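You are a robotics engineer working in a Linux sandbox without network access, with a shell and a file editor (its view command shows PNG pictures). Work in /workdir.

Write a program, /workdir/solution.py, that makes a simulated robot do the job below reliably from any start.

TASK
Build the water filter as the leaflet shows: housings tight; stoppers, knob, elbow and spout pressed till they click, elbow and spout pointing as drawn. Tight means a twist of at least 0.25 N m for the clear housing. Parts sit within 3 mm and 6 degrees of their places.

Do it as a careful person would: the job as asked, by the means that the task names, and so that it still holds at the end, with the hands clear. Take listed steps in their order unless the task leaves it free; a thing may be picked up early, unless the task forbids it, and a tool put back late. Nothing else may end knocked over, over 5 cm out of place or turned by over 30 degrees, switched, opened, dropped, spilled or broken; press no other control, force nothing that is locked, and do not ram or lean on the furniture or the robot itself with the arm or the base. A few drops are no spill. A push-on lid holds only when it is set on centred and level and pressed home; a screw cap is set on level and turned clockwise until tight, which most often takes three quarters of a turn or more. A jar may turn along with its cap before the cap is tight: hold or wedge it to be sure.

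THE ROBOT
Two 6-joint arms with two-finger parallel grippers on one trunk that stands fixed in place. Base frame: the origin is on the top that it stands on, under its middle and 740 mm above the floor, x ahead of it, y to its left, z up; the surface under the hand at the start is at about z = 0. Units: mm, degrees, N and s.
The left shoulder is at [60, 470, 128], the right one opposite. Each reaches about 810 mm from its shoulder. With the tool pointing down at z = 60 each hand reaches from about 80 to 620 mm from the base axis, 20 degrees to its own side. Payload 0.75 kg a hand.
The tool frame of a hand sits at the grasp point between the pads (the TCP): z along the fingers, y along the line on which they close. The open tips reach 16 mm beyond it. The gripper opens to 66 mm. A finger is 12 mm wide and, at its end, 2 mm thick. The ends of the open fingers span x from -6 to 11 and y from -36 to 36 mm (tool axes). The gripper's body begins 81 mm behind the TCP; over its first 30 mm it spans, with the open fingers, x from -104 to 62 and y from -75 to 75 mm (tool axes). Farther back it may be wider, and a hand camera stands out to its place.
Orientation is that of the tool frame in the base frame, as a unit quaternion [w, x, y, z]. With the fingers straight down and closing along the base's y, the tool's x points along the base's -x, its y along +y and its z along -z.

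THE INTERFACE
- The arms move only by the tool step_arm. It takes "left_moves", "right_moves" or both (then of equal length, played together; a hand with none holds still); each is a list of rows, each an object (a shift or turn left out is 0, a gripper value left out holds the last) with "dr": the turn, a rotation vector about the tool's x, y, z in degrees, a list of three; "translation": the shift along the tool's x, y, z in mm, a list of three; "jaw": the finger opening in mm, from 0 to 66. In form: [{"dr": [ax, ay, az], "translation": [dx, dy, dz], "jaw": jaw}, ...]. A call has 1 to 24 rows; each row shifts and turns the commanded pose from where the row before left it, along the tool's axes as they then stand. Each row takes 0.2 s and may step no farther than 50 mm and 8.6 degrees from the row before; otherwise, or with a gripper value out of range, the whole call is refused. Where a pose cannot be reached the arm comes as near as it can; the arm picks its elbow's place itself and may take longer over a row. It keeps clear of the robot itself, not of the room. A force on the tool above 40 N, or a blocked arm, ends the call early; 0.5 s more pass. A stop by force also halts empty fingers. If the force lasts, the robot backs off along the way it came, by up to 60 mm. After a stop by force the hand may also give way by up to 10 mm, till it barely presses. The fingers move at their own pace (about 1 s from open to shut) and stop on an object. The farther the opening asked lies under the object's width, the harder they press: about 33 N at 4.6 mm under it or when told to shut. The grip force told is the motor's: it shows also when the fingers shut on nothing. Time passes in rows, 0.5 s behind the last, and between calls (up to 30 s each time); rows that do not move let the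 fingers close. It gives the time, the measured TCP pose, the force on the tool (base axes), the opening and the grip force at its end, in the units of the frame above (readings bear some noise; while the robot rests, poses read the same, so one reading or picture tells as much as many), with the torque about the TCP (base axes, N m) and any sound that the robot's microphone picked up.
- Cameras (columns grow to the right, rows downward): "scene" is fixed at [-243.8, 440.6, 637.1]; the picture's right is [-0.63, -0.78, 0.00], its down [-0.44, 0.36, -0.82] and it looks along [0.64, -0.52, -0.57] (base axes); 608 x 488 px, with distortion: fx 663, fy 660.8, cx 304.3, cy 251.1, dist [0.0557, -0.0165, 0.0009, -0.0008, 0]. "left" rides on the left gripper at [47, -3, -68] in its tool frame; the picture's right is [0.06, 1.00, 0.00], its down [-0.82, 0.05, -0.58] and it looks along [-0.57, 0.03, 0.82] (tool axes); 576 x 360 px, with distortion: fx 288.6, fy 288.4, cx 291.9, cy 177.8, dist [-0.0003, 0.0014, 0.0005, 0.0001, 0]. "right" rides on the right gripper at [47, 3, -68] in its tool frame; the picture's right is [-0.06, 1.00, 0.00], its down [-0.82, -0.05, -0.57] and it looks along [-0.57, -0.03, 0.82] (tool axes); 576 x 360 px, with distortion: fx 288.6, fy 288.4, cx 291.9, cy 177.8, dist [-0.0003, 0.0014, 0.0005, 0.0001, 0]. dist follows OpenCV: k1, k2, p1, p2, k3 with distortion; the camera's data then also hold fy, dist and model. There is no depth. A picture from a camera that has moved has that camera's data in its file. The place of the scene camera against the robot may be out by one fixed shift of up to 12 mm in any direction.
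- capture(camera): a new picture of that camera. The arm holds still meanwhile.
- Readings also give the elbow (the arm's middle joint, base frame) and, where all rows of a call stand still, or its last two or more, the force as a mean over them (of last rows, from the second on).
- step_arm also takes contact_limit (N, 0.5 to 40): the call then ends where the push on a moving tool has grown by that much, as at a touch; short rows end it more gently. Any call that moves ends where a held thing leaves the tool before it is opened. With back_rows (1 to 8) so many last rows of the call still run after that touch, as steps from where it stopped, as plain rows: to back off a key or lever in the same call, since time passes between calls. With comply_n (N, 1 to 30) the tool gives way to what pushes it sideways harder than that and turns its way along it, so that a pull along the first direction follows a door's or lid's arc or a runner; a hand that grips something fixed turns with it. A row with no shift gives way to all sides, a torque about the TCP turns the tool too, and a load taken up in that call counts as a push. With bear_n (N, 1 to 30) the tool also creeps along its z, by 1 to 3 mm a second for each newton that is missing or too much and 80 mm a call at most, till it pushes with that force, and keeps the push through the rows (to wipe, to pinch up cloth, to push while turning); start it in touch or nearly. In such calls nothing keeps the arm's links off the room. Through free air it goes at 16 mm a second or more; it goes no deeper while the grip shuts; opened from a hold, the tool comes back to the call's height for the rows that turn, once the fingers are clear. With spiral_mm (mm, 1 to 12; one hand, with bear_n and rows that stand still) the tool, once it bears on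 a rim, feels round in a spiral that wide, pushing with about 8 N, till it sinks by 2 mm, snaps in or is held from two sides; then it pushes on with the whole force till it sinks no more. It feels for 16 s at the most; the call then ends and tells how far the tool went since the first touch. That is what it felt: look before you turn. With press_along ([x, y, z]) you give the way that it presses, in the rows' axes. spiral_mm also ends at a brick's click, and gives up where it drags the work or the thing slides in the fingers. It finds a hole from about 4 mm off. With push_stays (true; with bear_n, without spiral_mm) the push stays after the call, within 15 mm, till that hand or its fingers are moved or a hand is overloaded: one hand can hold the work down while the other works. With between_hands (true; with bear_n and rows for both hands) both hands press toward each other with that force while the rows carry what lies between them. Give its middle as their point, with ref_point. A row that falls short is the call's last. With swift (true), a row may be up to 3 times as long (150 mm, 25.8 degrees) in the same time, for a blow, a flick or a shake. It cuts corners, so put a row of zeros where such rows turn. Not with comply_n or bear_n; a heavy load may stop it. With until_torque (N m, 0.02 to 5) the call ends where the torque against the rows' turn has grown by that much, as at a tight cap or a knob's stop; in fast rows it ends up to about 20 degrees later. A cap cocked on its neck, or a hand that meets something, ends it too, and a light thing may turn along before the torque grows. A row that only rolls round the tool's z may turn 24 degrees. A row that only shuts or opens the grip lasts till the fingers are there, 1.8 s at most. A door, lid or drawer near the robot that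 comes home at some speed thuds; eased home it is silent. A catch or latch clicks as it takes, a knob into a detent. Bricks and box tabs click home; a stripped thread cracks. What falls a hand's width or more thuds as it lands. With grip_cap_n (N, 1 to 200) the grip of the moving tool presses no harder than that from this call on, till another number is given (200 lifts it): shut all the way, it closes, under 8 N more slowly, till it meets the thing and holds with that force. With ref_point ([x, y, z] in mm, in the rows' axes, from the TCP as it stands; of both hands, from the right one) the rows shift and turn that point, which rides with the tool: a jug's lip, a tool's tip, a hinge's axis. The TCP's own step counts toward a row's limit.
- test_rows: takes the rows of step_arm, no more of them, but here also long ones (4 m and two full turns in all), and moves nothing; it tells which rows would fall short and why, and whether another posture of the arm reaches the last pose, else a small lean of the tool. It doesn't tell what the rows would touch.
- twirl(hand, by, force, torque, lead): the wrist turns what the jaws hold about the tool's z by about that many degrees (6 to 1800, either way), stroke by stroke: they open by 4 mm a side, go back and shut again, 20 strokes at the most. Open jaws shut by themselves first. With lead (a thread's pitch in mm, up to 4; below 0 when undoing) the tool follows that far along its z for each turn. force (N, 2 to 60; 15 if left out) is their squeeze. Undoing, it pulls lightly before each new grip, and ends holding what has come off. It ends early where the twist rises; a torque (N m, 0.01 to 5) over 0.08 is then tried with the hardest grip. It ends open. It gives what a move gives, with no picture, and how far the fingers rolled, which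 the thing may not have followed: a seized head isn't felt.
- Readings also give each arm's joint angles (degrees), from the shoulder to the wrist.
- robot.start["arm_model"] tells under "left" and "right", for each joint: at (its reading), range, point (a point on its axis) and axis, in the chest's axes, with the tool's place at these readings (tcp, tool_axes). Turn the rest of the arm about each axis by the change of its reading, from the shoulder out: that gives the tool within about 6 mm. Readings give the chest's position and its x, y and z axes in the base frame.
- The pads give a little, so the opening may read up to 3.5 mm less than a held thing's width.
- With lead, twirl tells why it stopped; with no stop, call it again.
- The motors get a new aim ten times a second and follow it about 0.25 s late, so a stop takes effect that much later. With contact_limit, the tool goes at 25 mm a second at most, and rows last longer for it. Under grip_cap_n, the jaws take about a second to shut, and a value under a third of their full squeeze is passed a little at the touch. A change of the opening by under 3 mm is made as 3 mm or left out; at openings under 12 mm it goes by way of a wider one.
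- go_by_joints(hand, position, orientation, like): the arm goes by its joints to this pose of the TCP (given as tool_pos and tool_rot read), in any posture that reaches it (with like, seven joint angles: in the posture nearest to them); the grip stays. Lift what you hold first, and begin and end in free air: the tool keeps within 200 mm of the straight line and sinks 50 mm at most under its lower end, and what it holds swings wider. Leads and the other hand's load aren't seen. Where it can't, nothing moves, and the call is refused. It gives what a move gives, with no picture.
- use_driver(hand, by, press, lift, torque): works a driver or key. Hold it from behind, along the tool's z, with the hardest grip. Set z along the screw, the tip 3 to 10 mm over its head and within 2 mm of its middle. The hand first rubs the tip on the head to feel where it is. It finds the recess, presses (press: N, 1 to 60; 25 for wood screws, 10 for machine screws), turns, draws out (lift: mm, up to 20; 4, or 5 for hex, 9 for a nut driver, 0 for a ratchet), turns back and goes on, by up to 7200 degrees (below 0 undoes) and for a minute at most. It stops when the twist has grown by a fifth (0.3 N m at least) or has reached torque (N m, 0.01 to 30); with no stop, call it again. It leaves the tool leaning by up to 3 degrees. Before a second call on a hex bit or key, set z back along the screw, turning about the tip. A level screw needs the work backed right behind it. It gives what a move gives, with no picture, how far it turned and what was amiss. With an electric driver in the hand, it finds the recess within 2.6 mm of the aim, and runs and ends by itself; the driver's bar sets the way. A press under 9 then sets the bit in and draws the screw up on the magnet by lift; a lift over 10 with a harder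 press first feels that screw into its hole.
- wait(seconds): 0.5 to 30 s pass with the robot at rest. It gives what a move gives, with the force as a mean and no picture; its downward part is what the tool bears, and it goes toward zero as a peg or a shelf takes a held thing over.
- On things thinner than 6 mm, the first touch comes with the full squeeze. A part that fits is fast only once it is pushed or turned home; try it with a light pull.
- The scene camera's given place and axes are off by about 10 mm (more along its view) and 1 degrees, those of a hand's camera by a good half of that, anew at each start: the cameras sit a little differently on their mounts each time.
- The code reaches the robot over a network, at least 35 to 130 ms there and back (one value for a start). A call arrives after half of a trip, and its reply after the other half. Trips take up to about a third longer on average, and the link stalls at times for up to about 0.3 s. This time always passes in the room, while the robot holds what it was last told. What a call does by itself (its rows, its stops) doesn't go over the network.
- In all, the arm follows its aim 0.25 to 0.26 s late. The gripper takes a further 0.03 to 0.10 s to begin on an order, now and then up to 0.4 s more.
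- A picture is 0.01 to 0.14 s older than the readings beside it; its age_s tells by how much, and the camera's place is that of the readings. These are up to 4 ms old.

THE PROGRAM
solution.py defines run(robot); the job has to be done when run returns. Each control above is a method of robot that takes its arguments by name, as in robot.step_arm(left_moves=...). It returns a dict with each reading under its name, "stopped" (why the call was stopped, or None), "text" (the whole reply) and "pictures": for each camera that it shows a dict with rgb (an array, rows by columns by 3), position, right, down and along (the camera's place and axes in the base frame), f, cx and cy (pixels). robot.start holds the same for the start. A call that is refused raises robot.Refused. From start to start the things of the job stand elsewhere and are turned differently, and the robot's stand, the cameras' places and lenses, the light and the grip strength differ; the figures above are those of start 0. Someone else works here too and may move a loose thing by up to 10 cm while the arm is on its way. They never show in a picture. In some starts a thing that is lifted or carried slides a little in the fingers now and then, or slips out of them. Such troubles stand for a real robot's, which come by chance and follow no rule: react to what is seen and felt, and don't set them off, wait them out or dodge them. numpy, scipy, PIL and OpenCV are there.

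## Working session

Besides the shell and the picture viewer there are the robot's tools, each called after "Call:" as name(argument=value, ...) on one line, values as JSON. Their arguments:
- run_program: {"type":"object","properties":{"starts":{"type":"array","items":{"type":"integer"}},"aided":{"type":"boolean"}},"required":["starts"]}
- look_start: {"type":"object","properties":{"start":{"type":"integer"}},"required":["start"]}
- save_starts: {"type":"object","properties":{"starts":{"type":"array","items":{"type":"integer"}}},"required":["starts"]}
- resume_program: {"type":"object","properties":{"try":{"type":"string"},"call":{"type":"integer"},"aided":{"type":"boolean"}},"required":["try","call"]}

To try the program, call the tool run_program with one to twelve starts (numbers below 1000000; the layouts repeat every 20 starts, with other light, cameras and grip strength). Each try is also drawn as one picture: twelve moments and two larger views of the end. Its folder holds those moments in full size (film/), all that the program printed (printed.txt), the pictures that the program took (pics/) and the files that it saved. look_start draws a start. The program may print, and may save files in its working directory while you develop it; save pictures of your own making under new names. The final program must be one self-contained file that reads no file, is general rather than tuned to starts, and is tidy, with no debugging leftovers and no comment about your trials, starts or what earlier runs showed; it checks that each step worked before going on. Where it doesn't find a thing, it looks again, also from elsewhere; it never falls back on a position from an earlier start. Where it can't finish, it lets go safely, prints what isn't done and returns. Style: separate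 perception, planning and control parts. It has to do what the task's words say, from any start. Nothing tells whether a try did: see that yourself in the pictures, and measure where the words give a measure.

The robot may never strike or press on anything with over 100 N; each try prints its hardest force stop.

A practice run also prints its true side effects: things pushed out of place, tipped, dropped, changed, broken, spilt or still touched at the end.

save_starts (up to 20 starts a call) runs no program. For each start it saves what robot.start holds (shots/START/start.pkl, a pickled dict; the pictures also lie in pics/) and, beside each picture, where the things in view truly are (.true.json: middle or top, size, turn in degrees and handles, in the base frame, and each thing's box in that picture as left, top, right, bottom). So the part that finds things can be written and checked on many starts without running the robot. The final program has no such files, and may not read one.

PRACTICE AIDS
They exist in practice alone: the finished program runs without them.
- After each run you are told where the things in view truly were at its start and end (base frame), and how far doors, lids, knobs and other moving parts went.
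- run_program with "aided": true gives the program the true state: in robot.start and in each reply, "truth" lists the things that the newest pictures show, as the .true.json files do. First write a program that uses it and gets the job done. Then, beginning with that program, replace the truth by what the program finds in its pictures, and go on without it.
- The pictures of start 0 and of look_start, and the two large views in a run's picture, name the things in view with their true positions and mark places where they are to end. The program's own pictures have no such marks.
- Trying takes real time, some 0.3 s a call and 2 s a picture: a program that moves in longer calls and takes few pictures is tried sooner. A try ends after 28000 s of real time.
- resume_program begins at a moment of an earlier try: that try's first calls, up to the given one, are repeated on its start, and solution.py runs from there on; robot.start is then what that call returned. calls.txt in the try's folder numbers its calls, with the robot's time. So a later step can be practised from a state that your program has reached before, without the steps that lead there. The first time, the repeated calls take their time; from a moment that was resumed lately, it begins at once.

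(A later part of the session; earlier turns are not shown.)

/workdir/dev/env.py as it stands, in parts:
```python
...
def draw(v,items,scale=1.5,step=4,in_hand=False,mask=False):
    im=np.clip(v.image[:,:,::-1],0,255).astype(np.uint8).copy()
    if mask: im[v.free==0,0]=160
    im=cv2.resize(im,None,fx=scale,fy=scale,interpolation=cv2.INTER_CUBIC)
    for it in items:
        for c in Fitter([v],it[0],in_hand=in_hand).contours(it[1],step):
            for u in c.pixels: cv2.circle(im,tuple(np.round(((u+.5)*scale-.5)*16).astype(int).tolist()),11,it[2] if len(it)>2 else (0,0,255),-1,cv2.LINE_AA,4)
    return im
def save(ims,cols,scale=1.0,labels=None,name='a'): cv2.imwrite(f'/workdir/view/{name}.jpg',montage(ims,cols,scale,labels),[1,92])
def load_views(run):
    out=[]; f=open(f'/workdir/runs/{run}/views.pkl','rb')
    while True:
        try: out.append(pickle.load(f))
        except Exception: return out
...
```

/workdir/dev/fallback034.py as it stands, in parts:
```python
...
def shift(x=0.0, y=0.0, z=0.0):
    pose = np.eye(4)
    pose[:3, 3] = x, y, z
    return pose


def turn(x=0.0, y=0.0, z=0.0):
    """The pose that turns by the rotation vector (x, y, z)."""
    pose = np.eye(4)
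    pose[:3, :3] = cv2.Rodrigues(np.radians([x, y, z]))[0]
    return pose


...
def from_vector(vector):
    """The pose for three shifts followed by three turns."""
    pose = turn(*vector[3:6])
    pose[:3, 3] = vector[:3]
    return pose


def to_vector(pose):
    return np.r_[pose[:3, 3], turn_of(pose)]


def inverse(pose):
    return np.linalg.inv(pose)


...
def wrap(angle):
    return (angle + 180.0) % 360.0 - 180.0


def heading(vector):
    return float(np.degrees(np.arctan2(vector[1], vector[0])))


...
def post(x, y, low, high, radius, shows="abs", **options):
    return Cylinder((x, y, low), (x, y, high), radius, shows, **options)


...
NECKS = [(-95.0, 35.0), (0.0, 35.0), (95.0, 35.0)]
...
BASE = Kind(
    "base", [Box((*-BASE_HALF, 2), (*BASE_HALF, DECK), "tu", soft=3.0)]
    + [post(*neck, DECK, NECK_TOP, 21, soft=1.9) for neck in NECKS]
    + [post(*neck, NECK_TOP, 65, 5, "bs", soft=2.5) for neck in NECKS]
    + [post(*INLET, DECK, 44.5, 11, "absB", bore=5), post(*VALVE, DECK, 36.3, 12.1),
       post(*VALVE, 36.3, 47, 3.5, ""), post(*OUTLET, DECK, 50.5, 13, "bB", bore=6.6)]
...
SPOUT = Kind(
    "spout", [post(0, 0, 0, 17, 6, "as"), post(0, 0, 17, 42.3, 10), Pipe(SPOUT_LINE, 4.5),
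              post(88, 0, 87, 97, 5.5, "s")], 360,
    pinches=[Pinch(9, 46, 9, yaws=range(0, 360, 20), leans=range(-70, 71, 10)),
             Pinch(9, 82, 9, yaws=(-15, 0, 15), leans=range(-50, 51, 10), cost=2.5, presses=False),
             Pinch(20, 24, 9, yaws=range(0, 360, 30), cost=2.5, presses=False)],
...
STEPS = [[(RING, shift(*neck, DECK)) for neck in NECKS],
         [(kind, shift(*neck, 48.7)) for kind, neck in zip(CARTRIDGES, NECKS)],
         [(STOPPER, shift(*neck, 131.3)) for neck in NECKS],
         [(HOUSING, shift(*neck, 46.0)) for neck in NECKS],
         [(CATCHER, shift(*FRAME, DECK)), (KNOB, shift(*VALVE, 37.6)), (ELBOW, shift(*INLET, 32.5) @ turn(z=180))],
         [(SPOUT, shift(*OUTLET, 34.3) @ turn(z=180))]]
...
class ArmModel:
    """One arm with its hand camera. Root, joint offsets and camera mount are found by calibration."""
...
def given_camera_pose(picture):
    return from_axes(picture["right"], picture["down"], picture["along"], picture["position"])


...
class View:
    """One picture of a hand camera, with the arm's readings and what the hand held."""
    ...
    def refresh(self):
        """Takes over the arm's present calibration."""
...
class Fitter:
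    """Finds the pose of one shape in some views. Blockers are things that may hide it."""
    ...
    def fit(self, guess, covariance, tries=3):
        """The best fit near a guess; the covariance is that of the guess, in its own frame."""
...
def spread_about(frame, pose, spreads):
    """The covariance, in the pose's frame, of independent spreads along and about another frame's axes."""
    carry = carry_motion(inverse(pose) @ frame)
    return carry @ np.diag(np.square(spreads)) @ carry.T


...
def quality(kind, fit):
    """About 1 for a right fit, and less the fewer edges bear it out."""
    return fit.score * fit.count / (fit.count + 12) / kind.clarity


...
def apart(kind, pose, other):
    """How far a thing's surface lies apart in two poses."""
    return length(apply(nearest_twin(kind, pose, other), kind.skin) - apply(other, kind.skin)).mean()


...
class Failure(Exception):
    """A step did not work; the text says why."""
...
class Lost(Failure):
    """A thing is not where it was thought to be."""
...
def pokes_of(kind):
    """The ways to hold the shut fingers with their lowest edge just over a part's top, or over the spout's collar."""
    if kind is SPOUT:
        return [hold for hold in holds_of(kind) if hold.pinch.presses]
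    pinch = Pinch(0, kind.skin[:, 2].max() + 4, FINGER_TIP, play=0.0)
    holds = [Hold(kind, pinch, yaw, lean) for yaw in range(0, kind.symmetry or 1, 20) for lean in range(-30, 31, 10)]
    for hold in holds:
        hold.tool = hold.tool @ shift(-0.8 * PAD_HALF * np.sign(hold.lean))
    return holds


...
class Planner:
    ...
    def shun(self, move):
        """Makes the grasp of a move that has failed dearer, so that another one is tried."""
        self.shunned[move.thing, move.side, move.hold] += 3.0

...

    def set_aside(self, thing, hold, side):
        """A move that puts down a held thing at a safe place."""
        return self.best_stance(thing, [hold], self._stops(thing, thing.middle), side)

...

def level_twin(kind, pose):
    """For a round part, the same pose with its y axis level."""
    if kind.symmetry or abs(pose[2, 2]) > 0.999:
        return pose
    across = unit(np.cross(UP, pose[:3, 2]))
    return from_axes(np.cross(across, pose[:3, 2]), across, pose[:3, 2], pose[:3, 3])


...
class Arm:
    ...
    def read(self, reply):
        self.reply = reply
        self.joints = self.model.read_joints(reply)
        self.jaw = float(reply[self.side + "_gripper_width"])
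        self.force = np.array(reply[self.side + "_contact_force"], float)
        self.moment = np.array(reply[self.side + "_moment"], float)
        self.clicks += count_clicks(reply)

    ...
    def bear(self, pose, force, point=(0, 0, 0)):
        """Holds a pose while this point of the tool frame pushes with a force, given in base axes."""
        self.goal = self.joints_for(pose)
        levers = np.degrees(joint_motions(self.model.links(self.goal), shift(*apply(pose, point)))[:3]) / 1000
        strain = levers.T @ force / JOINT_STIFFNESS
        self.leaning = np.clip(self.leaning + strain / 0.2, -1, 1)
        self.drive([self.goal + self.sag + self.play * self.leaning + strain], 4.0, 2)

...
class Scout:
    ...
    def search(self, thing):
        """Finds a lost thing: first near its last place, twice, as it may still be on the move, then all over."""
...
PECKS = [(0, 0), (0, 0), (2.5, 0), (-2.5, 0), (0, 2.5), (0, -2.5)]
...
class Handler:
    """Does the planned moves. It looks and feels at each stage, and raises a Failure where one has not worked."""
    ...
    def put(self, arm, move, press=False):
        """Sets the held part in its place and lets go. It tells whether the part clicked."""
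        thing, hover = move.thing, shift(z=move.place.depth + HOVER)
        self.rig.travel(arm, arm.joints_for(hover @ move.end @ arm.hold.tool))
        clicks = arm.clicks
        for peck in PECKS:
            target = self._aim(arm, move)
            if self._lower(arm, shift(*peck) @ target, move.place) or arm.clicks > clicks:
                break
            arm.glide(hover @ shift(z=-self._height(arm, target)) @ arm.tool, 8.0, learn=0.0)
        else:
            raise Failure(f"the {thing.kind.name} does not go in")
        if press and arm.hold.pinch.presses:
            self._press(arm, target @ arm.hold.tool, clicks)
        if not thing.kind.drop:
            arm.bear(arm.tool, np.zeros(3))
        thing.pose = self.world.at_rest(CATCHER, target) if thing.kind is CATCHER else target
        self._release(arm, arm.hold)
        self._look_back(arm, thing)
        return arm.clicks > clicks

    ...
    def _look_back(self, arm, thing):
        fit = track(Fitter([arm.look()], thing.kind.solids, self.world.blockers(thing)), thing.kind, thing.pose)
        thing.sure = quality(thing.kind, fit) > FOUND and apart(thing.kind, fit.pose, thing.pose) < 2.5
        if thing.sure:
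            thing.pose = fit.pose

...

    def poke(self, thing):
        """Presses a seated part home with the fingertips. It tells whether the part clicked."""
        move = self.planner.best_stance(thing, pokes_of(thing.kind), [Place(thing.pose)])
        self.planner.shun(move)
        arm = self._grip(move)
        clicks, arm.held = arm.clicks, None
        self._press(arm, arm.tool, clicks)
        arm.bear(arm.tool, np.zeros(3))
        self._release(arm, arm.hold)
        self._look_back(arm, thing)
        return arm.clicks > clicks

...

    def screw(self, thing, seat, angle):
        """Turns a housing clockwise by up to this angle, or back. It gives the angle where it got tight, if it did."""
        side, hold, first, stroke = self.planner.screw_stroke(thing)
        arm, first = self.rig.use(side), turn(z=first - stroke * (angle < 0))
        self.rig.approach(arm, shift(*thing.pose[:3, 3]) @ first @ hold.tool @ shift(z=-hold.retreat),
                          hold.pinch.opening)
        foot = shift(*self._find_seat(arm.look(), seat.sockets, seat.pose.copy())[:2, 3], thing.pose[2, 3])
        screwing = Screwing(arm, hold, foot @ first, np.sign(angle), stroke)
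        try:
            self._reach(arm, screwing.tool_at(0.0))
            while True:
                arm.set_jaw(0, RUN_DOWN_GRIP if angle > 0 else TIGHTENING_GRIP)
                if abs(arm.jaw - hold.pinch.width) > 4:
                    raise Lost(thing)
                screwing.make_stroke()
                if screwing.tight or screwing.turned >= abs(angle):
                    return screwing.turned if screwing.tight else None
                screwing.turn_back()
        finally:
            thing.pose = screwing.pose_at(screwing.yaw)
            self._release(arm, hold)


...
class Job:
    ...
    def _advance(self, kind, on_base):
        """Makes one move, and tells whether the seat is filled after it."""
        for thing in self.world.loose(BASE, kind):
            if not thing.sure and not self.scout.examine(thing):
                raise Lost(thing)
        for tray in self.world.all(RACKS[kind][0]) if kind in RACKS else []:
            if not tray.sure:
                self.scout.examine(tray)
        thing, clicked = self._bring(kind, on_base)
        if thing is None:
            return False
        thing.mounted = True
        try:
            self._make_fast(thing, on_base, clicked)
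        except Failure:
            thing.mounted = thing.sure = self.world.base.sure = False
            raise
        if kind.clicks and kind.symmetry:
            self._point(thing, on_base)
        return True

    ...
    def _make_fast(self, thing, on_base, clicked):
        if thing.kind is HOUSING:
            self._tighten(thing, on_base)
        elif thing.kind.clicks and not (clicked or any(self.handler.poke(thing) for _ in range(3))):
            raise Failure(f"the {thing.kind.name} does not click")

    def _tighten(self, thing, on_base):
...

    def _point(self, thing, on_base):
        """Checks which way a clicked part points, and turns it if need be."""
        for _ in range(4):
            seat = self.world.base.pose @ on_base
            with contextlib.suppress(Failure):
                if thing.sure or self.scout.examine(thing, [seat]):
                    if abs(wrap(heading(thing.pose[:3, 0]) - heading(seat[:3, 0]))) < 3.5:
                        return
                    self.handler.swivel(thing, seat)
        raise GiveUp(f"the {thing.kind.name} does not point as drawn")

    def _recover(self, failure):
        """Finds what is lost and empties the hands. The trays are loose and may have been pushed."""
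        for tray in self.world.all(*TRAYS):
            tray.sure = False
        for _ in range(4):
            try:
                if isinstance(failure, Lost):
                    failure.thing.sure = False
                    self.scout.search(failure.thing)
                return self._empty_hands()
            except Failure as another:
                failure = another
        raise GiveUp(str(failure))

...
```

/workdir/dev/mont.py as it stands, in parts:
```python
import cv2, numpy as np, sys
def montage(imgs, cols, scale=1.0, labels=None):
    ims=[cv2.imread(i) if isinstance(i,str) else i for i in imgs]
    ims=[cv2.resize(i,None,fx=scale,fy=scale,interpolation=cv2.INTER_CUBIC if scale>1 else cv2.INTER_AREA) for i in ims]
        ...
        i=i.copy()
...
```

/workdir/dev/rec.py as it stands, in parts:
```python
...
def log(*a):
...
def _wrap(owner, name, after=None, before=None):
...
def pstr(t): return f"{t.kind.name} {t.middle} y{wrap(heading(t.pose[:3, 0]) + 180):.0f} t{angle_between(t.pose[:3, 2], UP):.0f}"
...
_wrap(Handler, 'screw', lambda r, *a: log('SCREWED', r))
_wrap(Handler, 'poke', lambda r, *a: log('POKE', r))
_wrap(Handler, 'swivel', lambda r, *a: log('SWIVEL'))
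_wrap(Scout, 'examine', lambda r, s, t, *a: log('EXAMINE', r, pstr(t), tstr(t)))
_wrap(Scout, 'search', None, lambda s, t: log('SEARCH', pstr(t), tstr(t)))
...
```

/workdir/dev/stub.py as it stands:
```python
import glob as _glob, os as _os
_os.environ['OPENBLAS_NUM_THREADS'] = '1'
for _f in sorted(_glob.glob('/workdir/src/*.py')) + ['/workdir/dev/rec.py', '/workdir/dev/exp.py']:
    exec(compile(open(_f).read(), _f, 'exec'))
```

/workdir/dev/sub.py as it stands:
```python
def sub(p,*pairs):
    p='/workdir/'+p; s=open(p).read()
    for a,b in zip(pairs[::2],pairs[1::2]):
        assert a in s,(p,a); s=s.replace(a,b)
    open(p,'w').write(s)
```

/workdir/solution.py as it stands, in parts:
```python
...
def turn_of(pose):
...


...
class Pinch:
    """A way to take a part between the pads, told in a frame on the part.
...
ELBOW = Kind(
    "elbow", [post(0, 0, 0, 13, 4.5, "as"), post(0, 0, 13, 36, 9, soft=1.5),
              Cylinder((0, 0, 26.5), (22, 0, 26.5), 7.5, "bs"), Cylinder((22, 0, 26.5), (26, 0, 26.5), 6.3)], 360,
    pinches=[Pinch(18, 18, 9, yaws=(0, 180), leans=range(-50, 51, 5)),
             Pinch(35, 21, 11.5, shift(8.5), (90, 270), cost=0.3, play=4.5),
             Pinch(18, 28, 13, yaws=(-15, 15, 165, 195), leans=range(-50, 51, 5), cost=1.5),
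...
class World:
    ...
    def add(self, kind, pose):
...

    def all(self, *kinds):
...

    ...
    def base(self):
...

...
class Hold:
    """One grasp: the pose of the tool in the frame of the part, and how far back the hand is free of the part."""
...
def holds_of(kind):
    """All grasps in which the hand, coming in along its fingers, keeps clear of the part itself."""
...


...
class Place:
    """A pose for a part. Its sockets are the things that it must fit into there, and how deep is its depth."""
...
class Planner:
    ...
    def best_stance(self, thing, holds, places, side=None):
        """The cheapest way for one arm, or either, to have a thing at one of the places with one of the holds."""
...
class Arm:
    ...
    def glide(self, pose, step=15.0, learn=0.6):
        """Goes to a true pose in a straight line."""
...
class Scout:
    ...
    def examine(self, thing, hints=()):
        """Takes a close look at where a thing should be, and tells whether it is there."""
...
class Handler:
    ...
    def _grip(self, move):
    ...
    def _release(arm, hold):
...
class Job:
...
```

View /workdir/view/a.jpg

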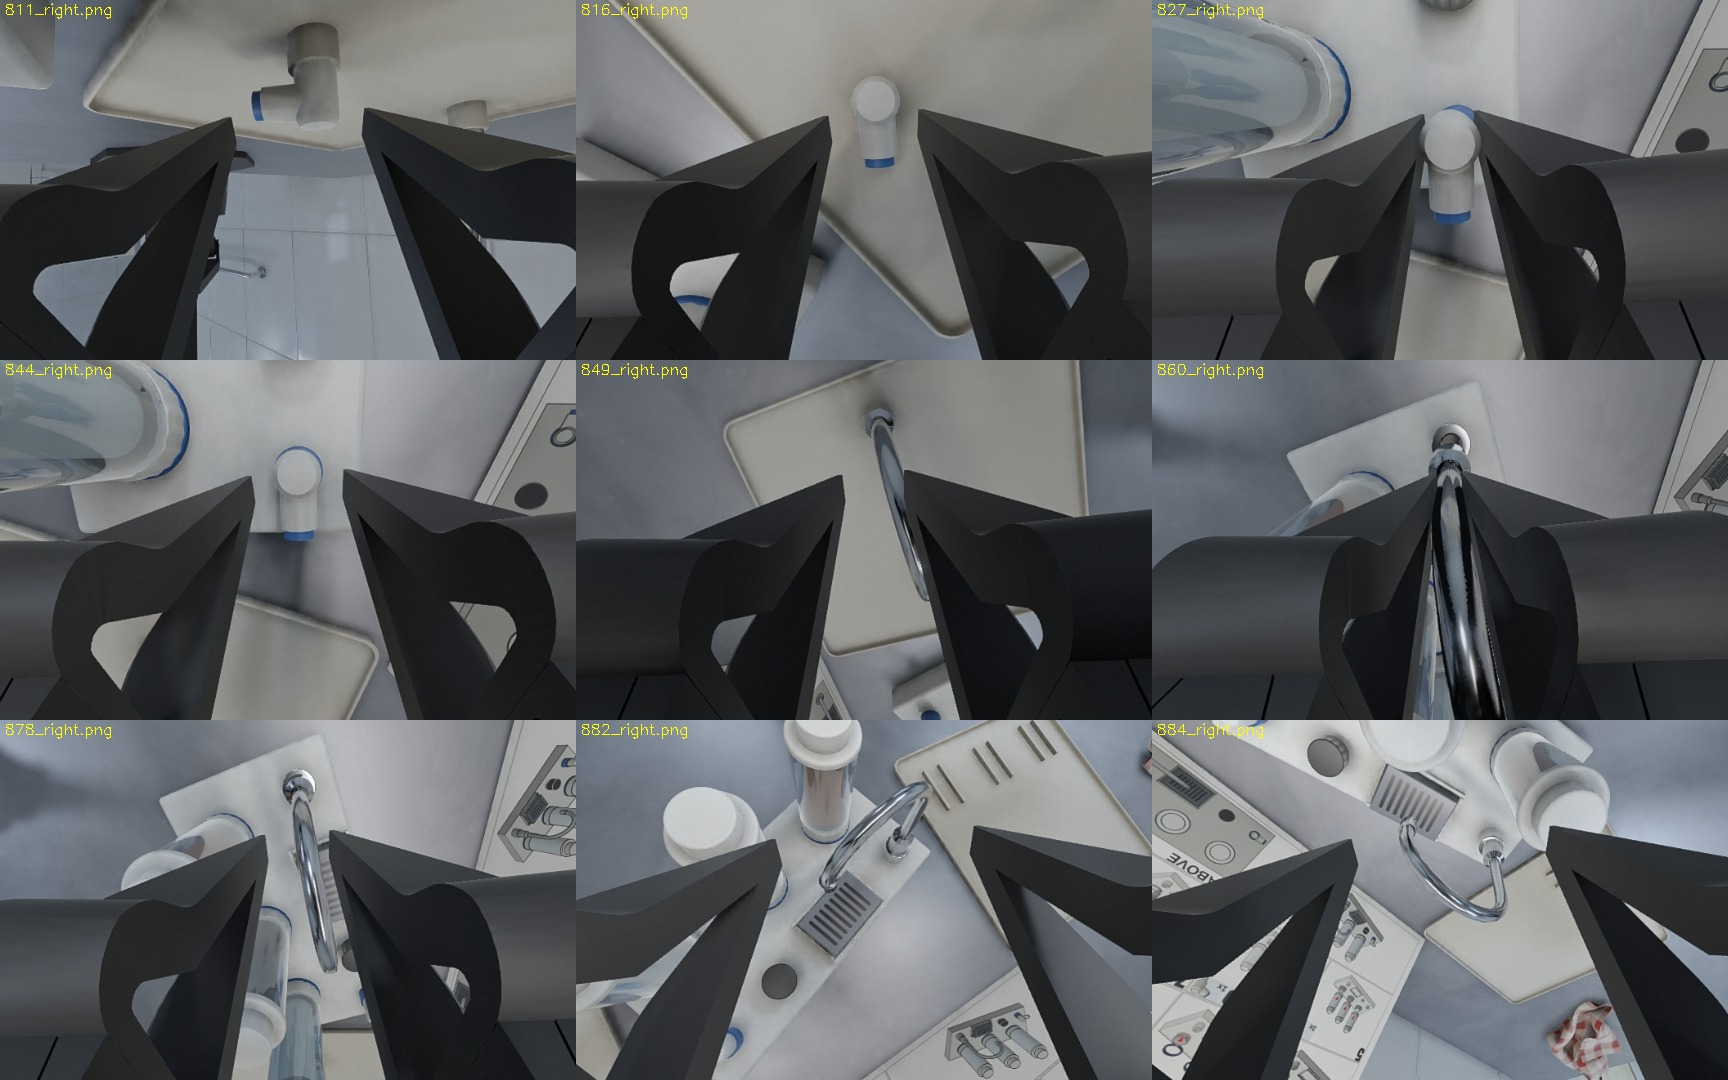

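```bash
cd /workdir && cat >> dev/env.py <<'E'
class _Fake:
    def __init__(s,cam,side): s.mount=ArmModel(side,_ST).mount; s.T=cam@inverse(s.mount)
    def tool(s,j): return s.T
def picview(path,jaw):
    j=json.load(open(path[:-4]+'.json')); j['rgb']=cv2.imread(path)[:,:,::-1]
    return View(j,_Fake(given_camera_pose(j),'left' if 'left' in path else 'right'),None,jaw)
def on_base(v,B):
    best=None
    for k in range(6):
        r=np.random.default_rng(k); g=(v.tool@from_vector(r.normal(size=6)*(4,4,4,2,2,2)*(k>0))@inverse(v.tool))@B
        f=Fitter([v],BASE.solids[:1]+[post(*n,157,173,17.8) for n in NECKS]+[post(*n,37,51,25.9,'as') for n in NECKS]+BASE.solids[10:11]).fit(g,spread_about(v.tool,g,[7,7,7,3,3,3]),6)
        if best is None or f.score*f.count>best.score*best.count: best=f
    v.model.T=B@inverse(best.pose)@v.model.T; v.refresh(); return best
E
cat > /tmp/a.py <<'E'
exec(open('/workdir/dev/env.py').read())
B=shift(365,-136)@turn(z=109); seat=B@STEPS[5][0][1]; ims=[];L=[]
for n,jaw in (('860_right',8.4),('878_right',21),('882_right',66),('884_right',66),('886_right',66),('891_left',21),('905_left',21),('908_left',21),('918_left',21)):
    v=picview(f'/workdir/runs/034_start40/pics/{n}.png',jaw); b=on_base(v,B)
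    f=Fitter([v],SPOUT.solids,in_hand=jaw<10).fit(seat@shift(z=30*(jaw<10)),np.diag(np.square([2,2,3,2,2,8])),6)
    L.append(f"{n} b{b.score:.2f} q{quality(SPOUT,f):.2f} {to_vector(inverse(seat)@f.pose).round(1)}"); print(L[-1])
    ims.append(draw(v,[(SPOUT.solids,f.pose),(BASE.solids[:1],B,(0,255,0))],1.0,6,True))
save(ims,3,1,L,name='b')
E
python3 /tmp/a.py
```

```text
860_right b0.58 q1.21 [-4.7  0.4 23.5  0.6 -3.4  2.3]
878_right b0.51 q1.25 [ 1.7 -0.8 -0.6  0.2  0.2 -2.8]
882_right b0.61 q1.25 [-0.8  0.5  2.7  0.6  3.5 -7.9]
884_right b0.61 q1.11 [-0.3 -0.4  3.9  0.6  3.8 -8.1]
886_right b0.68 q1.33 [-1.   0.6  2.   0.7  3.3 -8. ]
891_left b0.49 q1.15 [ 2.6 -1.7  1.8 -0.5 -0.   1.2]
905_left b0.51 q1.06 [ 1.1 -0.5  0.6  0.6  0.2  3.5]
908_left b0.48 q1.15 [ 0.7  0.3  0.6  0.5  0.1 -6. ]
918_left b0.44 q1.08 [-0.5  0.9 -0.2  1.   0.5 -0.8]
```

```bash
cd /workdir && cat > /tmp/a.py <<'E'
exec(open('/workdir/dev/env.py').read())
import re
for d in sorted(glob.glob('runs/03[0-3]_*')):
    if not os.path.exists(d+'/log.txt'): continue
    L=open(d+'/log.txt').read().split('\n'); I=[i for i,l in enumerate(L) if 'MOVE spout' in l and '34.3]' in l]
    if not I: continue
    seg=L[I[-1]:]; o=[re.search(r'y-?\d+ t\d+ \w+ w\d+ lean-?\d+ cost[\d.]+',seg[0]).group(0)]
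    for l in seg:
        m=re.search(r'(track|inhand) v\d+ (q[\d.]+) n\d+ \[.*?\] \[(.*?)\]',l)
        if m: o.append(f"{m[1][0]}[{' '.join(m[3].split())}]")
    tr=''
    if os.path.exists(d+'/views.pkl'):
        V=load_views(os.path.basename(d)); T={t['name']:t for t in (V[-1]['truth'] or [])}
        if 'spout' in T and 'filter base' in T: tr=f"TRUE {wrap(T['spout']['yaw']-T['filter base']['yaw'])}"
    print(d[5:],*o[:5],tr)
E
python3 /tmp/a.py; ls runs/032_start22; python3 -c "
import json;print(json.load(open('/workdir/shots/0/pics/000_scene.true.json')))" | head -c 600
```

```text
030_start0 y101 t4 left w9 lean20 cost6.8 t[-0.3 -0.5 0.2] i[-1.1 -0.3 0.1] t[0. -0.2 -0.3] 
030_start3 y-90 t3 right w9 lean30 cost8.7 t[0.1 -0.2 0.2] i[0.2 0.7 -2.1] t[0.1 0. -0.3] TRUE 0.0
030_start8 y95 t4 left w9 lean20 cost6.7 t[-0.2 0.1 -1.2] i[-0.4 -0.1 -0.1] i[-0.5 -0.5 -0.1] i[-0.2 0.4 0.2] 
032_start22 y-90 t4 right w9 lean20 cost6.9 t[0.4 0.4 0.7] i[-0.3 1. -0.7] t[-0.1 -0. 1.] 
032_start24 y-90 t3 right w9 lean10 cost6.4 t[-0.6 0.3 -0.4] i[1.2 1.6 -0.1] t[-0.1 -0.1 0.9] 
032_start27 y-89 t3 right w9 lean10 cost6.3 t[-0.4 -0.2 -0.4] i[0.9 -0.4 0.3] t[-0.1 0.2 0.6] 
032_start32 y-90 t4 right w9 lean10 cost6.5 t[-0.3 0.4 -0.9] i[0.4 -1.6 -0.2] t[-0. 0.1 -0.6] 
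032_start34 y-90 t4 right w9 lean0 cost12.6 t[0.2 0.3 0.7] i[0.2 0.4 -0.8] i[0.2 0.3 -0.4] i[0.4 -0.3 0.6] 
032_start35 y-87 t3 right w9 lean10 cost6.4 t[-0.4 0.1 -0.4] i[-0.1 -1.6 0.1] t[0.2 0.4 -0.3] TRUE 1.0
032_start38 y-90 t3 right w9 lean10 cost6.3 t[-0.4 0.7 0.2] i[1.5 0.9 -1.] t[0.1 -0.1 -0.6] 
033_start25 y-90 t3 right w9 lean20 cost6.8 t[-0.5 -0.3 -0.3] i[-0.4 0.8 -0.1] t[0.1 -0. 0.2] 
033_start26 y-90 t3 right w9 lean20 cost6.8 t[0.2 -0.6 -0.9] i[-0.4 1.1 -0.1] t[-0. -0.1 0.8] 
033_start33 y4 t4 right w9 lean10 cost6.4 t[0.1 0.4 1.3] i[0.2 -0.8 1.1] t[0.3 0.2 0.7] 
033_start36 y-91 t3 right w9 lean10 cost7.1 t[-1.4 -0.7 -0.1] i[0.2 -0.4 -0.] t[-0.2 -0.4 0.8] 
033_start39 y-157 t3 right w9 lean10 cost6.4 t[0.5 -0.5 0.1] 
calls.txt
film.png
log.txt
printed.txt
snaps.pkl
solution.py
views.pkl
{'time_s': 0.0, 'things': [{'name': 'filter base', 'centre': [365.0, -134.0, 33.0], 'size': [300.0, 150.0, 66.0], 'yaw': 110.0, 'tilt': 0, 'foot_top_z': [0.0, 66.0], 'box': [242, 210, 417, 350]}, {'name': 'seal ring', 'centre': [316.0, 274.0, 14.0], 'size': [52.0, 52.0, 5.0], 'yaw': -90.0, 'tilt': 0, 'foot_top_z': [11.0, 16.0], 'box': [86, 403, 132, 439]}, {'name': 'sediment cartridge', 'centre': [493.0, 106.0, 49.0], 'size': [34.0, 34.0, 90.0], 'yaw': -90.0, 'tilt': 0, 'foot_top_z': [4.0, 94.0], 'box': [145, 245, 173, 306]}, {'name': 'seal ring', 'centre': [316.0, 190.0, 14.0], 'size': [52.0,
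```

View /workdir/view/b.jpg

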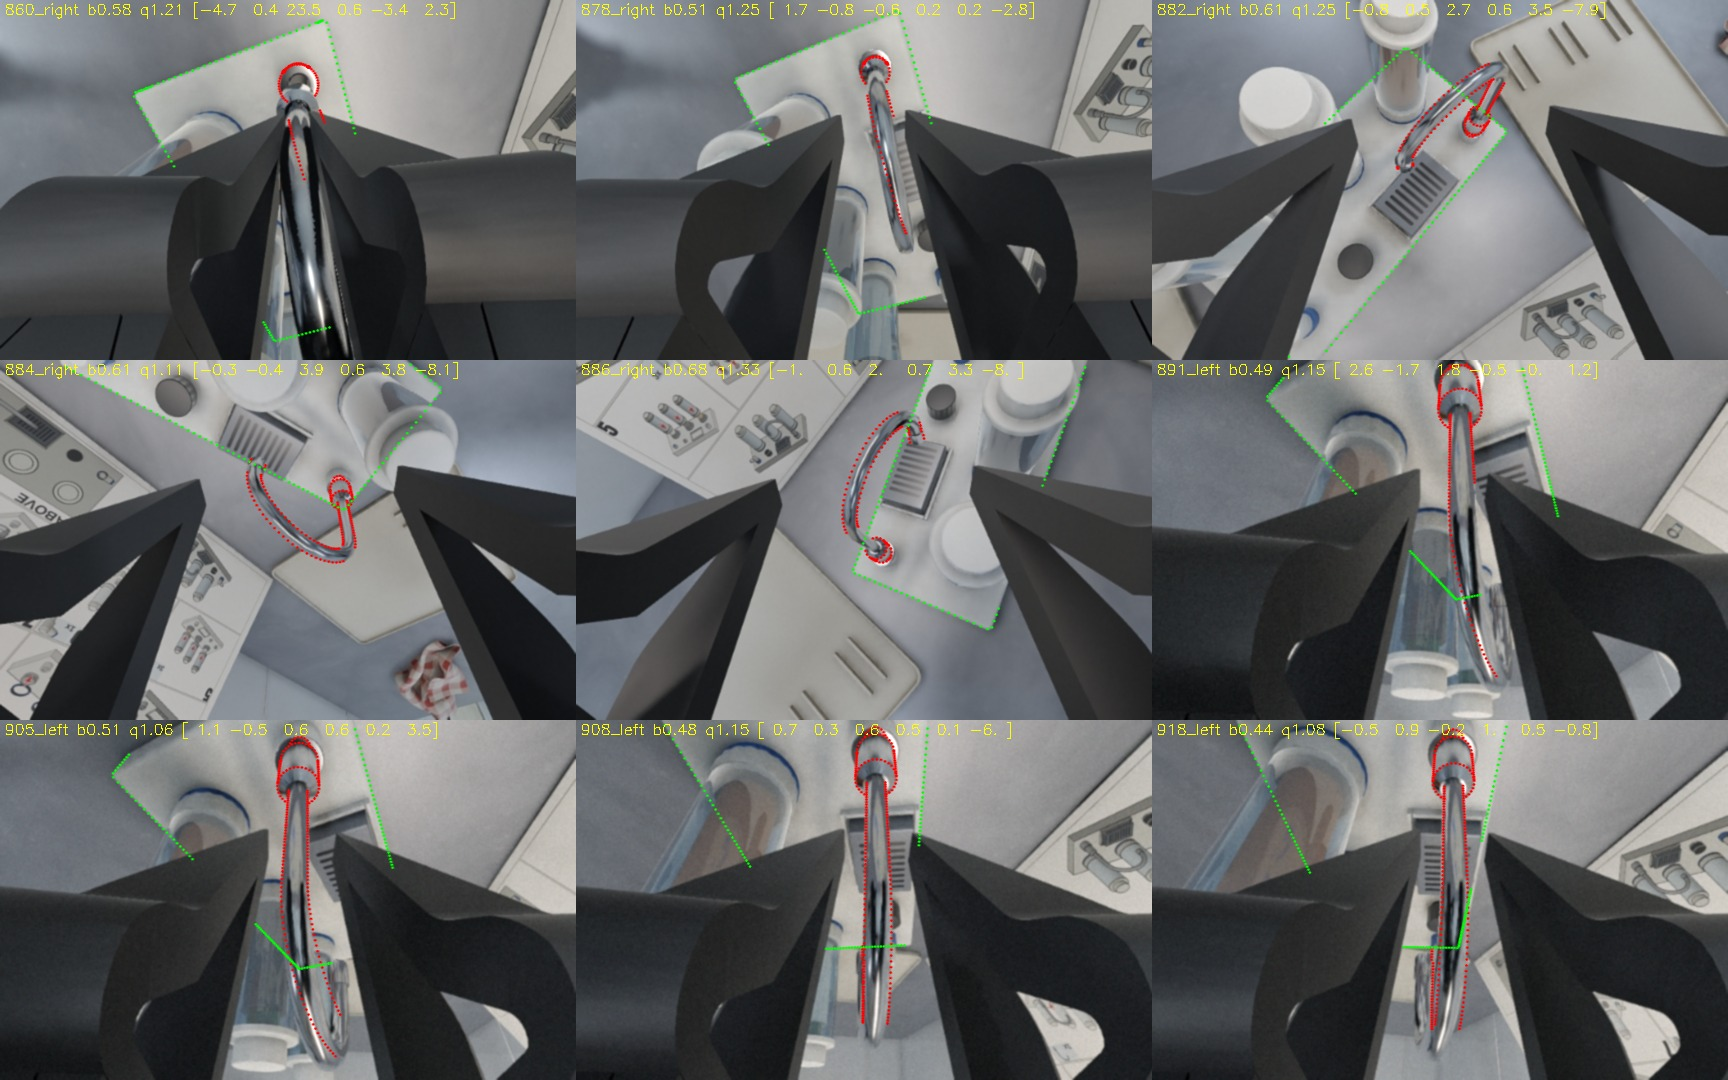

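```bash
cd /workdir && cp dev/stub.py solution.py && cat > dev/exp.py <<'E'
_build = Job.build
def _late(job):
    W = job.world
    for kind, seat in job.open_steps[3]: W.add(kind, W.base.pose @ seat @ shift(z=-9)).mounted = True
    del job.open_steps[:4]; del job.open_steps[0][:2]
    _build(job)
    for kind, holds in ((ELBOW, [h for h in holds_of(ELBOW) if h.pinch.width == 15]), (SPOUT, [Hold(SPOUT, p, y, l) for p in [Pinch(9, 139, 9, shift(50))] for y in (0, 180) for l in (-20, 0, 20)])):
        t = W.all(kind)[0]; job.scout.examine(t)
        arm = job.handler._grip(job.planner.best_stance(t, holds, [Place(t.pose)]))
        for a in range(2, 17, 2):
            arm.glide(t.pose @ turn(z=a) @ arm.hold.tool, 3.0, learn=0.0)
            log('TURN', a, turn_of(inverse(t.pose) @ arm.tool @ arm.in_hand), arm.force, np.round(arm.moment * 100))
        job.handler._release(arm, arm.hold); job.scout.examine(t); job.scout.examine(W.base)
Job.build = _late
E
```

```text
(no output)
```

Call:
run_program(starts=[25,26], aided=true)

```text
start 25: the program ran to its end; ended at 405 s after 210 calls; force stops 0; side effects: none; picture: runs/035_start25/film.png
truly, at the start (base frame, mm): filter base middle [309.0, -67.0, 33.0], turned 5.0 degrees; seal ring middle [316.0, 324.0, 14.0], turned -90.0 degrees; sediment cartridge middle [493.0, 156.0, 49.0], turned -90.0 degrees; seal ring middle [316.0, 240.0, 14.0], turned -90.0 degrees; carbon cartridge middle [493.0, 324.0, 49.0], turned -90.0 degrees; seal ring middle [316.0, 156.0, 14.0], turned -90.0 degrees; ceramic cartridge middle [493.0, 240.0, 49.0], turned -90.0 degrees; drip catcher middle [313.0, -455.0, 14.0], turned 139.0 degrees; green stopper middle [413.0, 324.0, 13.0], turned -90.0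 degrees; clear housing middle [496.0, -316.0, 72.0], turned -90.0 degrees; green stopper middle [393.0, 91.0, 12.0], turned 176.0 degrees; clear housing middle [496.0, -400.0, 72.0], turned -90.0 degrees; green stopper middle [390.0, 198.0, 13.0], turned 164.0 degrees; clear housing middle [496.0, -484.0, 72.0], turned -90.0 degrees; inlet elbow middle [393.0, -322.0, 24.0], turned -90.0 degrees; valve knob middle [347.0, -333.0, 13.0], turned 7.0 degrees
truly, at the end (base frame, mm): filter base middle [307.0, -73.0, 33.0], turned 6.0 degrees; seal ring middle [316.0, 324.0, 14.0], turned -90.0 degrees; sediment cartridge middle [493.0, 156.0, 49.0], turned -90.0 degrees; seal ring middle [316.0, 240.0, 14.0], turned -90.0 degrees; carbon cartridge middle [493.0, 324.0, 49.0], turned -90.0 degrees; seal ring middle [316.0, 156.0, 14.0], turned -90.0 degrees; ceramic cartridge middle [493.0, 240.0, 49.0], turned -90.0 degrees; drip catcher middle [310.0, -456.0, 14.0], turned 140.0 degrees; green stopper middle [413.0, 324.0, 13.0], turned -90.0 degrees; clear housing middle [493.0, -316.0, 72.0], turned -90.0 degrees; green stopper middle [393.0, 91.0, 12.0], turned 176.0 degrees; clear housing middle [493.0, -400.0, 72.0], turned -90.0 degrees; green stopper middle [390.0, 198.0, 13.0], turned 164.0 degrees; clear housing middle [493.0, -484.0, 72.0], turned -90.0 degrees; inlet elbow middle [186.0, -129.0, 52.0], turned 6.0 degrees; valve knob middle [344.0, -334.0, 13.0], turned 7.0 degrees

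start 26: the program ran to its end; ended at 448 s after 243 calls; force stops 0; side effects: none; picture: runs/035_start26/film.png
truly, at the start (base frame, mm): filter base middle [282.0, -28.0, 33.0], turned 7.0 degrees; seal ring middle [266.0, 374.0, 14.0], turned -90.0 degrees; sediment cartridge middle [443.0, 206.0, 49.0], turned -90.0 degrees; seal ring middle [266.0, 290.0, 14.0], turned -90.0 degrees; carbon cartridge middle [443.0, 374.0, 49.0], turned -90.0 degrees; seal ring middle [266.0, 206.0, 14.0], turned -90.0 degrees; ceramic cartridge middle [443.0, 290.0, 49.0], turned -90.0 degrees; drip catcher middle [285.0, -413.0, 14.0], turned 144.0 degrees; green stopper middle [363.0, 374.0, 13.0], turned -90.0 degrees; clear housing middle [446.0, -266.0, 72.0], turned -90.0 degrees; green stopper middle [363.0, 290.0, 13.0], turned -90.0 degrees; clear housing middle [446.0, -350.0, 72.0], turned -90.0 degrees; green stopper middle [384.0, 225.0, 13.0], turned -143.0 degrees; clear housing middle [446.0, -434.0, 72.0], turned -90.0 degrees; inlet elbow middle [327.0, -292.0, 12.0], turned -113.0 degrees; valve knob middle [298.0, -249.0, 13.0], turned -155.0 degrees
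truly, at the end (base frame, mm): filter base middle [280.0, -35.0, 33.0], turned 7.0 degrees; seal ring middle [266.0, 374.0, 14.0], turned -90.0 degrees; sediment cartridge middle [443.0, 206.0, 49.0], turned -90.0 degrees; seal ring middle [266.0, 290.0, 14.0], turned -90.0 degrees; carbon cartridge middle [443.0, 374.0, 49.0], turned -90.0 degrees; seal ring middle [266.0, 206.0, 14.0], turned -90.0 degrees; ceramic cartridge middle [443.0, 290.0, 49.0], turned -90.0 degrees; drip catcher middle [286.0, -415.0, 14.0], turned 144.0 degrees; green stopper middle [363.0, 374.0, 13.0], turned -90.0 degrees; clear housing middle [446.0, -267.0, 72.0], turned -90.0 degrees; green stopper middle [363.0, 290.0, 13.0], turned -90.0 degrees; clear housing middle [446.0, -351.0, 72.0], turned -90.0 degrees; green stopper middle [384.0, 225.0, 13.0], turned -143.0 degrees; clear housing middle [447.0, -435.0, 72.0], turned -90.0 degrees; inlet elbow middle [159.0, -94.0, 52.0], turned 6.0 degrees; valve knob middle [298.0, -251.0, 13.0], turned -155.0 degrees
```

```bash
cd /workdir && for r in 25 26; do grep "TURN\|EXAMINE\|FAILURE\|put\|Error\|END" runs/035_start$r/log.txt | cut -c1-150; done; grep -A12 "MOVE" runs/035_start25/log.txt | cut -c1-140 | head -40
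```

```text
[84]   put elbow [ 188.2 -123.7   51.5] y7 t0 sure TRUE [ 186. -123.   52.] y6.0 t0
[115]   put spout [ 390.  -103.8  108.5] y6 t0 sure 
[125] EXAMINE True elbow [ 187.9 -123.7   51.2] y6 t1 TRUE [ 186. -123.   52.] y6.0 t0
[138] TURN 2 [-0.4  0.1  0.6] [ 1.5 12.1 -0.3] [-26. -10. -32.]
[139] TURN 4 [-0.6 -0.3  1.6] [ 1.9 13.6  0.4] [-19.   5. -46.]
[140] TURN 6 [-0.7 -0.2  3.1] [ 1.6 12.9  0.4] [-22.   0. -49.]
[141] TURN 8 [-0.8 -0.2  4.7] [ 2.  13.5  0.1] [-29.  -4. -55.]
[142] TURN 10 [-0.7 -0.   6.3] [ 1.8 12.3 -0.4] [-16.  17. -68.]
[143] TURN 12 [-0.9 -0.1  8.4] [ 2.1 12.8 -0.9] [-27.  -3. -58.]
[144] TURN 14 [-0.8 -0.2 10.5] [ 2.6 12.4 -0.1] [-26.  -6. -57.]
[145] TURN 16 [-1.  -0.4 12.8] [ 1.5 12.7  0.2] [-27.  -5. -52.]
[158] EXAMINE True elbow [ 189.1 -127.7   51.4] y7 t1 TRUE [ 187. -127.   52.] y7.0 t0
[165] EXAMINE True base [310.1 -69.2  33.5] y-173 t0 TRUE [308. -69.  33.] y6.0 t0
[173] EXAMINE True spout [ 390.5 -105.   108.6] y8 t0 
[183] TURN 2 [-0.5  0.4  0.9] [13.9 16.7  5.2] [-32.  10. -23.]
[184] TURN 4 [-0.6  0.4  1.9] [15.8 19.4  4.6] [-21.   2. -41.]
[185] TURN 6 [-0.5  0.5  3.2] [15.2 19.8  4.7] [-11.  21. -53.]
[186] TURN 8 [-0.7  0.5  5.1] [14.3 19.   3.6] [ -4.  15. -55.]
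[187] TURN 10 [-0.7  0.5  7.1] [13.5 20.   4.2] [ -6.  17. -58.]
[188] TURN 12 [-0.5  0.4  9.3] [-3.6  0.5  0.1] [ 28. -21. -57.]
[189] TURN 14 [-0.4  0.3 11.1] [2.  8.3 0.1] [ 20. -25. -62.]
[190] TURN 16 [-0.5  0.4 13.4] [12.3 19.9  5.6] [-21.  11. -67.]
[201] EXAMINE True spout [ 389.2 -109.6  108.5] y7 t0 
[209] EXAMINE True base [309.3 -73.   33.5] y-174 t0 TRUE [307. -73.  33.] y6.0 t0
[210] END 405s cpu 101s views 46
[57] EXAMINE True elbow [ 321.5 -290.9   13. ] y-114 t90 TRUE [ 327. -292.   12.] y-113.0 t90
[86]   put elbow [ 328.6 -280.2   23. ] y1 t0 sure TRUE [ 335. -281.   24.] y0.0 t0
[121]   put elbow [155.  -84.6  51.3] y6 t0 sure TRUE [161. -86.  52.] y6.0 t0
[153]   put spout [356.8 -61.8 109.1] y7 t0 sure 
[163] EXAMINE True elbow [155.1 -84.9  51.6] y6 t0 TRUE [161. -86.  52.] y6.0 t0
[174] TURN 2 [-0.2  0.1  0.6] [-1.   6.6 -1.1] [-23.   5. -32.]
[175] TURN 4 [-0.7  0.1  1.8] [-0.4 11.9 -0.8] [-37.  -5. -51.]
[176] TURN 6 [-0.7 -0.3  3.1] [-0.7 12.8 -1.1] [-32.  -2. -63.]
[177] TURN 8 [-0.8 -0.2  4.6] [ 0.2 12.7 -1.7] [-27.  -6. -68.]
[178] TURN 10 [-0.8 -0.2  6.4] [-0.2 13.5 -2.5] [-25.  -7. -68.]
[179] TURN 12 [-0.8 -0.1  8.5] [ 0.  10.1 -1.9] [-21.  -6. -65.]
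[180] TURN 14 [-1.1 -0.3 10.7] [-1.6 12.2 -1.9] [-26.  -9. -61.]
[181] TURN 16 [-1.3 -0.2 12.5] [-1.5 12.  -1.1] [-27.  -3. -63.]
[193] EXAMINE True elbow [155.5 -86.9  51.5] y6 t1 TRUE [162. -88.  52.] y7.0 t0
[200] EXAMINE True base [276.5 -27.9  33.5] y-173 t0 TRUE [282. -29.  33.] y7.0 t0
[207] EXAMINE True spout [356.7 -61.2 108.9] y5 t0 
[216] TURN 2 [-0.2  0.1  0.8] [ 9.6 14.3  2.7] [-18.  28. -21.]
[217] TURN 4 [-0.5  0.4  1.7] [12.4 20.9  3.2] [-21.  16. -38.]
[218] TURN 6 [-0.5  0.5  3. ] [12.8 21.2  3.3] [-21.  15. -52.]
[219] TURN 8 [-0.6  0.5  4.9] [12.8 21.9  2.6] [-22.  18. -60.]
[220] TURN 10 [-0.7  0.5  6.6] [12.9 22.5  2.8] [-26.  12. -63.]
[221] TURN 12 [-0.6  0.5  8.3] [13.4 21.6  2.3] [  5.  10. -66.]
[222] TURN 14 [-0.4  0.5 10.4] [11.9 22.4  2.8] [-13.  12. -70.]
[223] TURN 16 [-0.4  0.3 12.2] [10.2 18.7  1.4] [-25.   3. -71.]
[234] EXAMINE True spout [354.7 -68.4 109. ] y6 t0 
[242] EXAMINE True base [274.2 -34.   33.6] y-173 t0 TRUE [280. -35.  33.] y7.0 t0
[243] END 448s cpu 116s views 52
[50] MOVE elbow [ 397.2 -321.1   23.2] y-90 t4 right w35 lean-10 cost7.7 -> [ 197.3 -121.5   32.7] d12.0,12.0 122s
[53]   track v20 q1.14 n148 [0.2 0.1 0.3] [0.  0.2 1.5]
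[61]   grip jaw 33.7 33.2 off [ 0.6 -0.1 -0.1] TRUE [ 393. -322.   24.] y-90.0 t0
[66]   inhand v21 q0.97 n146 [-0.2 -1.8 -0. ] [-4.   0.5 -0.5]
[66]   socket 0.80 n265 [ 0.4 -0.4  0.9] [ 0.  -0.1  0. ]
[75]   bear 7.0 [ 197.6 -122.3   34.7] f [0.1 3.  7.1]
[75]   lower ok [-0.  -0.4  1.1] f [0.1 3.  7.1]
[76]   bear 12.0 [ 197.5 -122.4   34.6] f [2.7 7.7 9.5]
[77]   bear 17.0 [ 197.6 -122.5   34.5] f [ 2.9  8.6 14.1]
[78]   bear 22.0 [ 197.4 -122.7   34.3] f [ 2.5  7.5 18.5]
[79]   bear 26.0 [ 197.2 -122.8   33.6] f [ 4.4 12.3 22.8]
[80] << heard: snap
[80]   bear 30.0 [ 197.1 -124.    31.9] f [ 2.9  7.  21.3]
--
[84] MOVE spout [ 415.  -444.7   78.8] y-90 t3 right w9 lean20 cost6.8 -> [ 432.6 -100.    34.3] d16.0,16.0 195s
[89]   track v23 q1.17 n357 [-0.7 -0.2  0.1] [-0.  -0.2 -0.6]
[94]   grip jaw 8.2 32.4 off [-0.9 -0.1 -1.1] 
[99]   inhand v24 q1.25 n282 [-0.9 -0.1  0.3] [-0.4  1.  -0.1]
[99]   socket 0.77 n283 [-0.8 -0.   0.5] [-0.1  0.1  0.2]
[109]   bear 7.0 [432.3 -99.5  36.7] f [-1.2 -1.1 10.1]
[109]   lower ok [0.5 0.6 1.9] f [-1.2 -1.1 10.1]
[110]   bear 12.0 [432.3 -99.5  36.7] f [-3.  -1.8 14.2]
[111] << heard: snap
[111]   bear 17.0 [ 432.3 -100.3   35.8] f [ 0.5  0.9 19.6]
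[115]   track v25 q1.11 n343 [-0.2  0.8 -0.4] [0.1 0.1 0.6]
[115]   put spout [ 390.  -103.8  108.5] y6 t0 sure 
[125]   find v28 r30 elbow ['1.09  [ 187.9 -123.7   51.2] y6 t1']
```

```bash
cd /workdir && python3 - <<'E'
exec(open('/workdir/dev/sub.py').read())
s=open('/workdir/src/n_handler.py').read()
a=s.index('    def poke(self, thing):'); b=s.index('    def screw(self')
sub('src/n_handler.py',s[a:b],'''    def press_home(self, thing, seat):
        """Presses a part that stands loose in its socket, and tells whether it clicked.

        It can't be turned after that, so one that is askew is gripped and set straight first.
        """
        move = self.planner.pressing_stance(thing, seat)
        self.planner.shun(move)
        arm = self._grip(move)
        clicks, arm.held, tool = arm.clicks, None, arm.tool
        try:
            if move.hold.pinch.width:
                thing.pose = shift(*(thing.pose - seat)[:3, 3]) @ seat
                tool = thing.pose @ arm.hold.tool
                arm.glide(tool, 3.0, learn=0.0)
            if move.hold.pinch.presses:
                self._press(arm, tool, clicks)
                arm.bear(arm.tool, np.zeros(3))
        finally:
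            self._release(arm, arm.hold)
        self._look_back(arm, thing)
        return arm.clicks > clicks

''','''        clicks = arm.clicks
        for peck in PECKS:''','''        clicks, as_taken = arm.clicks, arm.in_hand
        for peck in PECKS:''','''        if press and arm.hold.pinch.presses:
''','''        may_point_amiss = thing.kind is SPOUT and apart(SPOUT, as_taken, arm.in_hand) > 5
        if press and arm.hold.pinch.presses and not may_point_amiss:
''')
s=open('/workdir/src/i_planner.py').read()
sub('src/i_planner.py','''    """The ways to hold the shut fingers with their lowest edge just over a part's top, or over the spout's collar."""
    if kind is SPOUT:
        return [hold for hold in holds_of(kind) if hold.pinch.presses]
''','''    """The ways to hold the shut fingers with their lowest edge just over a part's top."""
''','''    def set_aside(self''','''    def pressing_stance(self, thing, seat):
        """A poke at a part in its socket, or a grasp if the part has to be set straight."""
        if thing.kind is SPOUT:
            holds = [hold for hold in holds_of(SPOUT) if hold.pinch.presses]
        else:
            holds = holds_of(thing.kind) if askew(thing, seat) > 3 else pokes_of(thing.kind)
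        return self.best_stance(thing, holds, [Place(thing.pose)])

    def set_aside(self''','''def level_twin(kind, pose):''','''def askew(thing, seat):
    """By what angle a part that isn't round points off the way of its seat."""
    return abs(wrap(heading(thing.pose[:3, 0]) - heading(seat[:3, 0]))) if thing.kind.symmetry else 0.0


def level_twin(kind, pose):''')
s=open('/workdir/src/o_job.py').read()
a=s.index('    def _point(self'); b=s.index('    def _recover(self')
sub('src/o_job.py',s[a:b],'','''        if kind.clicks and kind.symmetry:
            self._point(thing, on_base)
''','','''        elif thing.kind.clicks and not (clicked or any(self.handler.poke(thing) for _ in range(3))):
            raise Failure(f"the {thing.kind.name} does not click")
''','''        elif thing.kind.clicks:
            seat = self.world.base.pose @ on_base
            if not (clicked or any(self._press(thing, seat) for _ in range(3))):
                raise Failure(f"the {thing.kind.name} does not click")
            if thing.kind.symmetry and self.scout.examine(thing, [seat]) and askew(thing, seat) > 6:
                print(f"The {thing.kind.name} has clicked, but does not point as drawn.")

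    def _press(self, thing, seat):
        if thing.kind.symmetry and not self.scout.examine(thing, [seat]):
            raise Lost(thing)
        return self.handler.press_home(thing, seat)
''')
sub('dev/rec.py',"""_wrap(Handler, 'poke', lambda r, *a: log('POKE', r))
_wrap(Handler, 'swivel', lambda r, *a: log('SWIVEL'))
""","""_wrap(Handler, 'press_home', lambda r, *a: log('POKE', r))
_wrap(Planner, 'pressing_stance', lambda m, s, t, seat: log('STANCE', pstr(t), 'askew', askew(t, seat), m.side, f'w{m.hold.pinch.width} lean{m.hold.lean} cost{m.cost:.1f}'))
""")
E
cat > dev/exp.py <<'E'
_build = Job.build
def _late(job):
    W = job.world
    for kind, seat in job.open_steps[3]: W.add(kind, W.base.pose @ seat @ shift(z=-9)).mounted = True
    del job.open_steps[:4]; del job.open_steps[0][:2]
    _build(job); job.scout.examine(W.base)
Job.build = _late
_put = Handler.put; _RNG = np.random.default_rng()
def _askew_put(self, arm, move, press=False):
    if press:
        a = _RNG.choice([-9, 0, 9]); move.end = move.end @ turn(z=a); log('ASKEW', a)
    return _put(self, arm, move, False)
Handler.put = _askew_put
E
cp dev/exp.py dev/exp_askew.py
```

```text
(no output)
```

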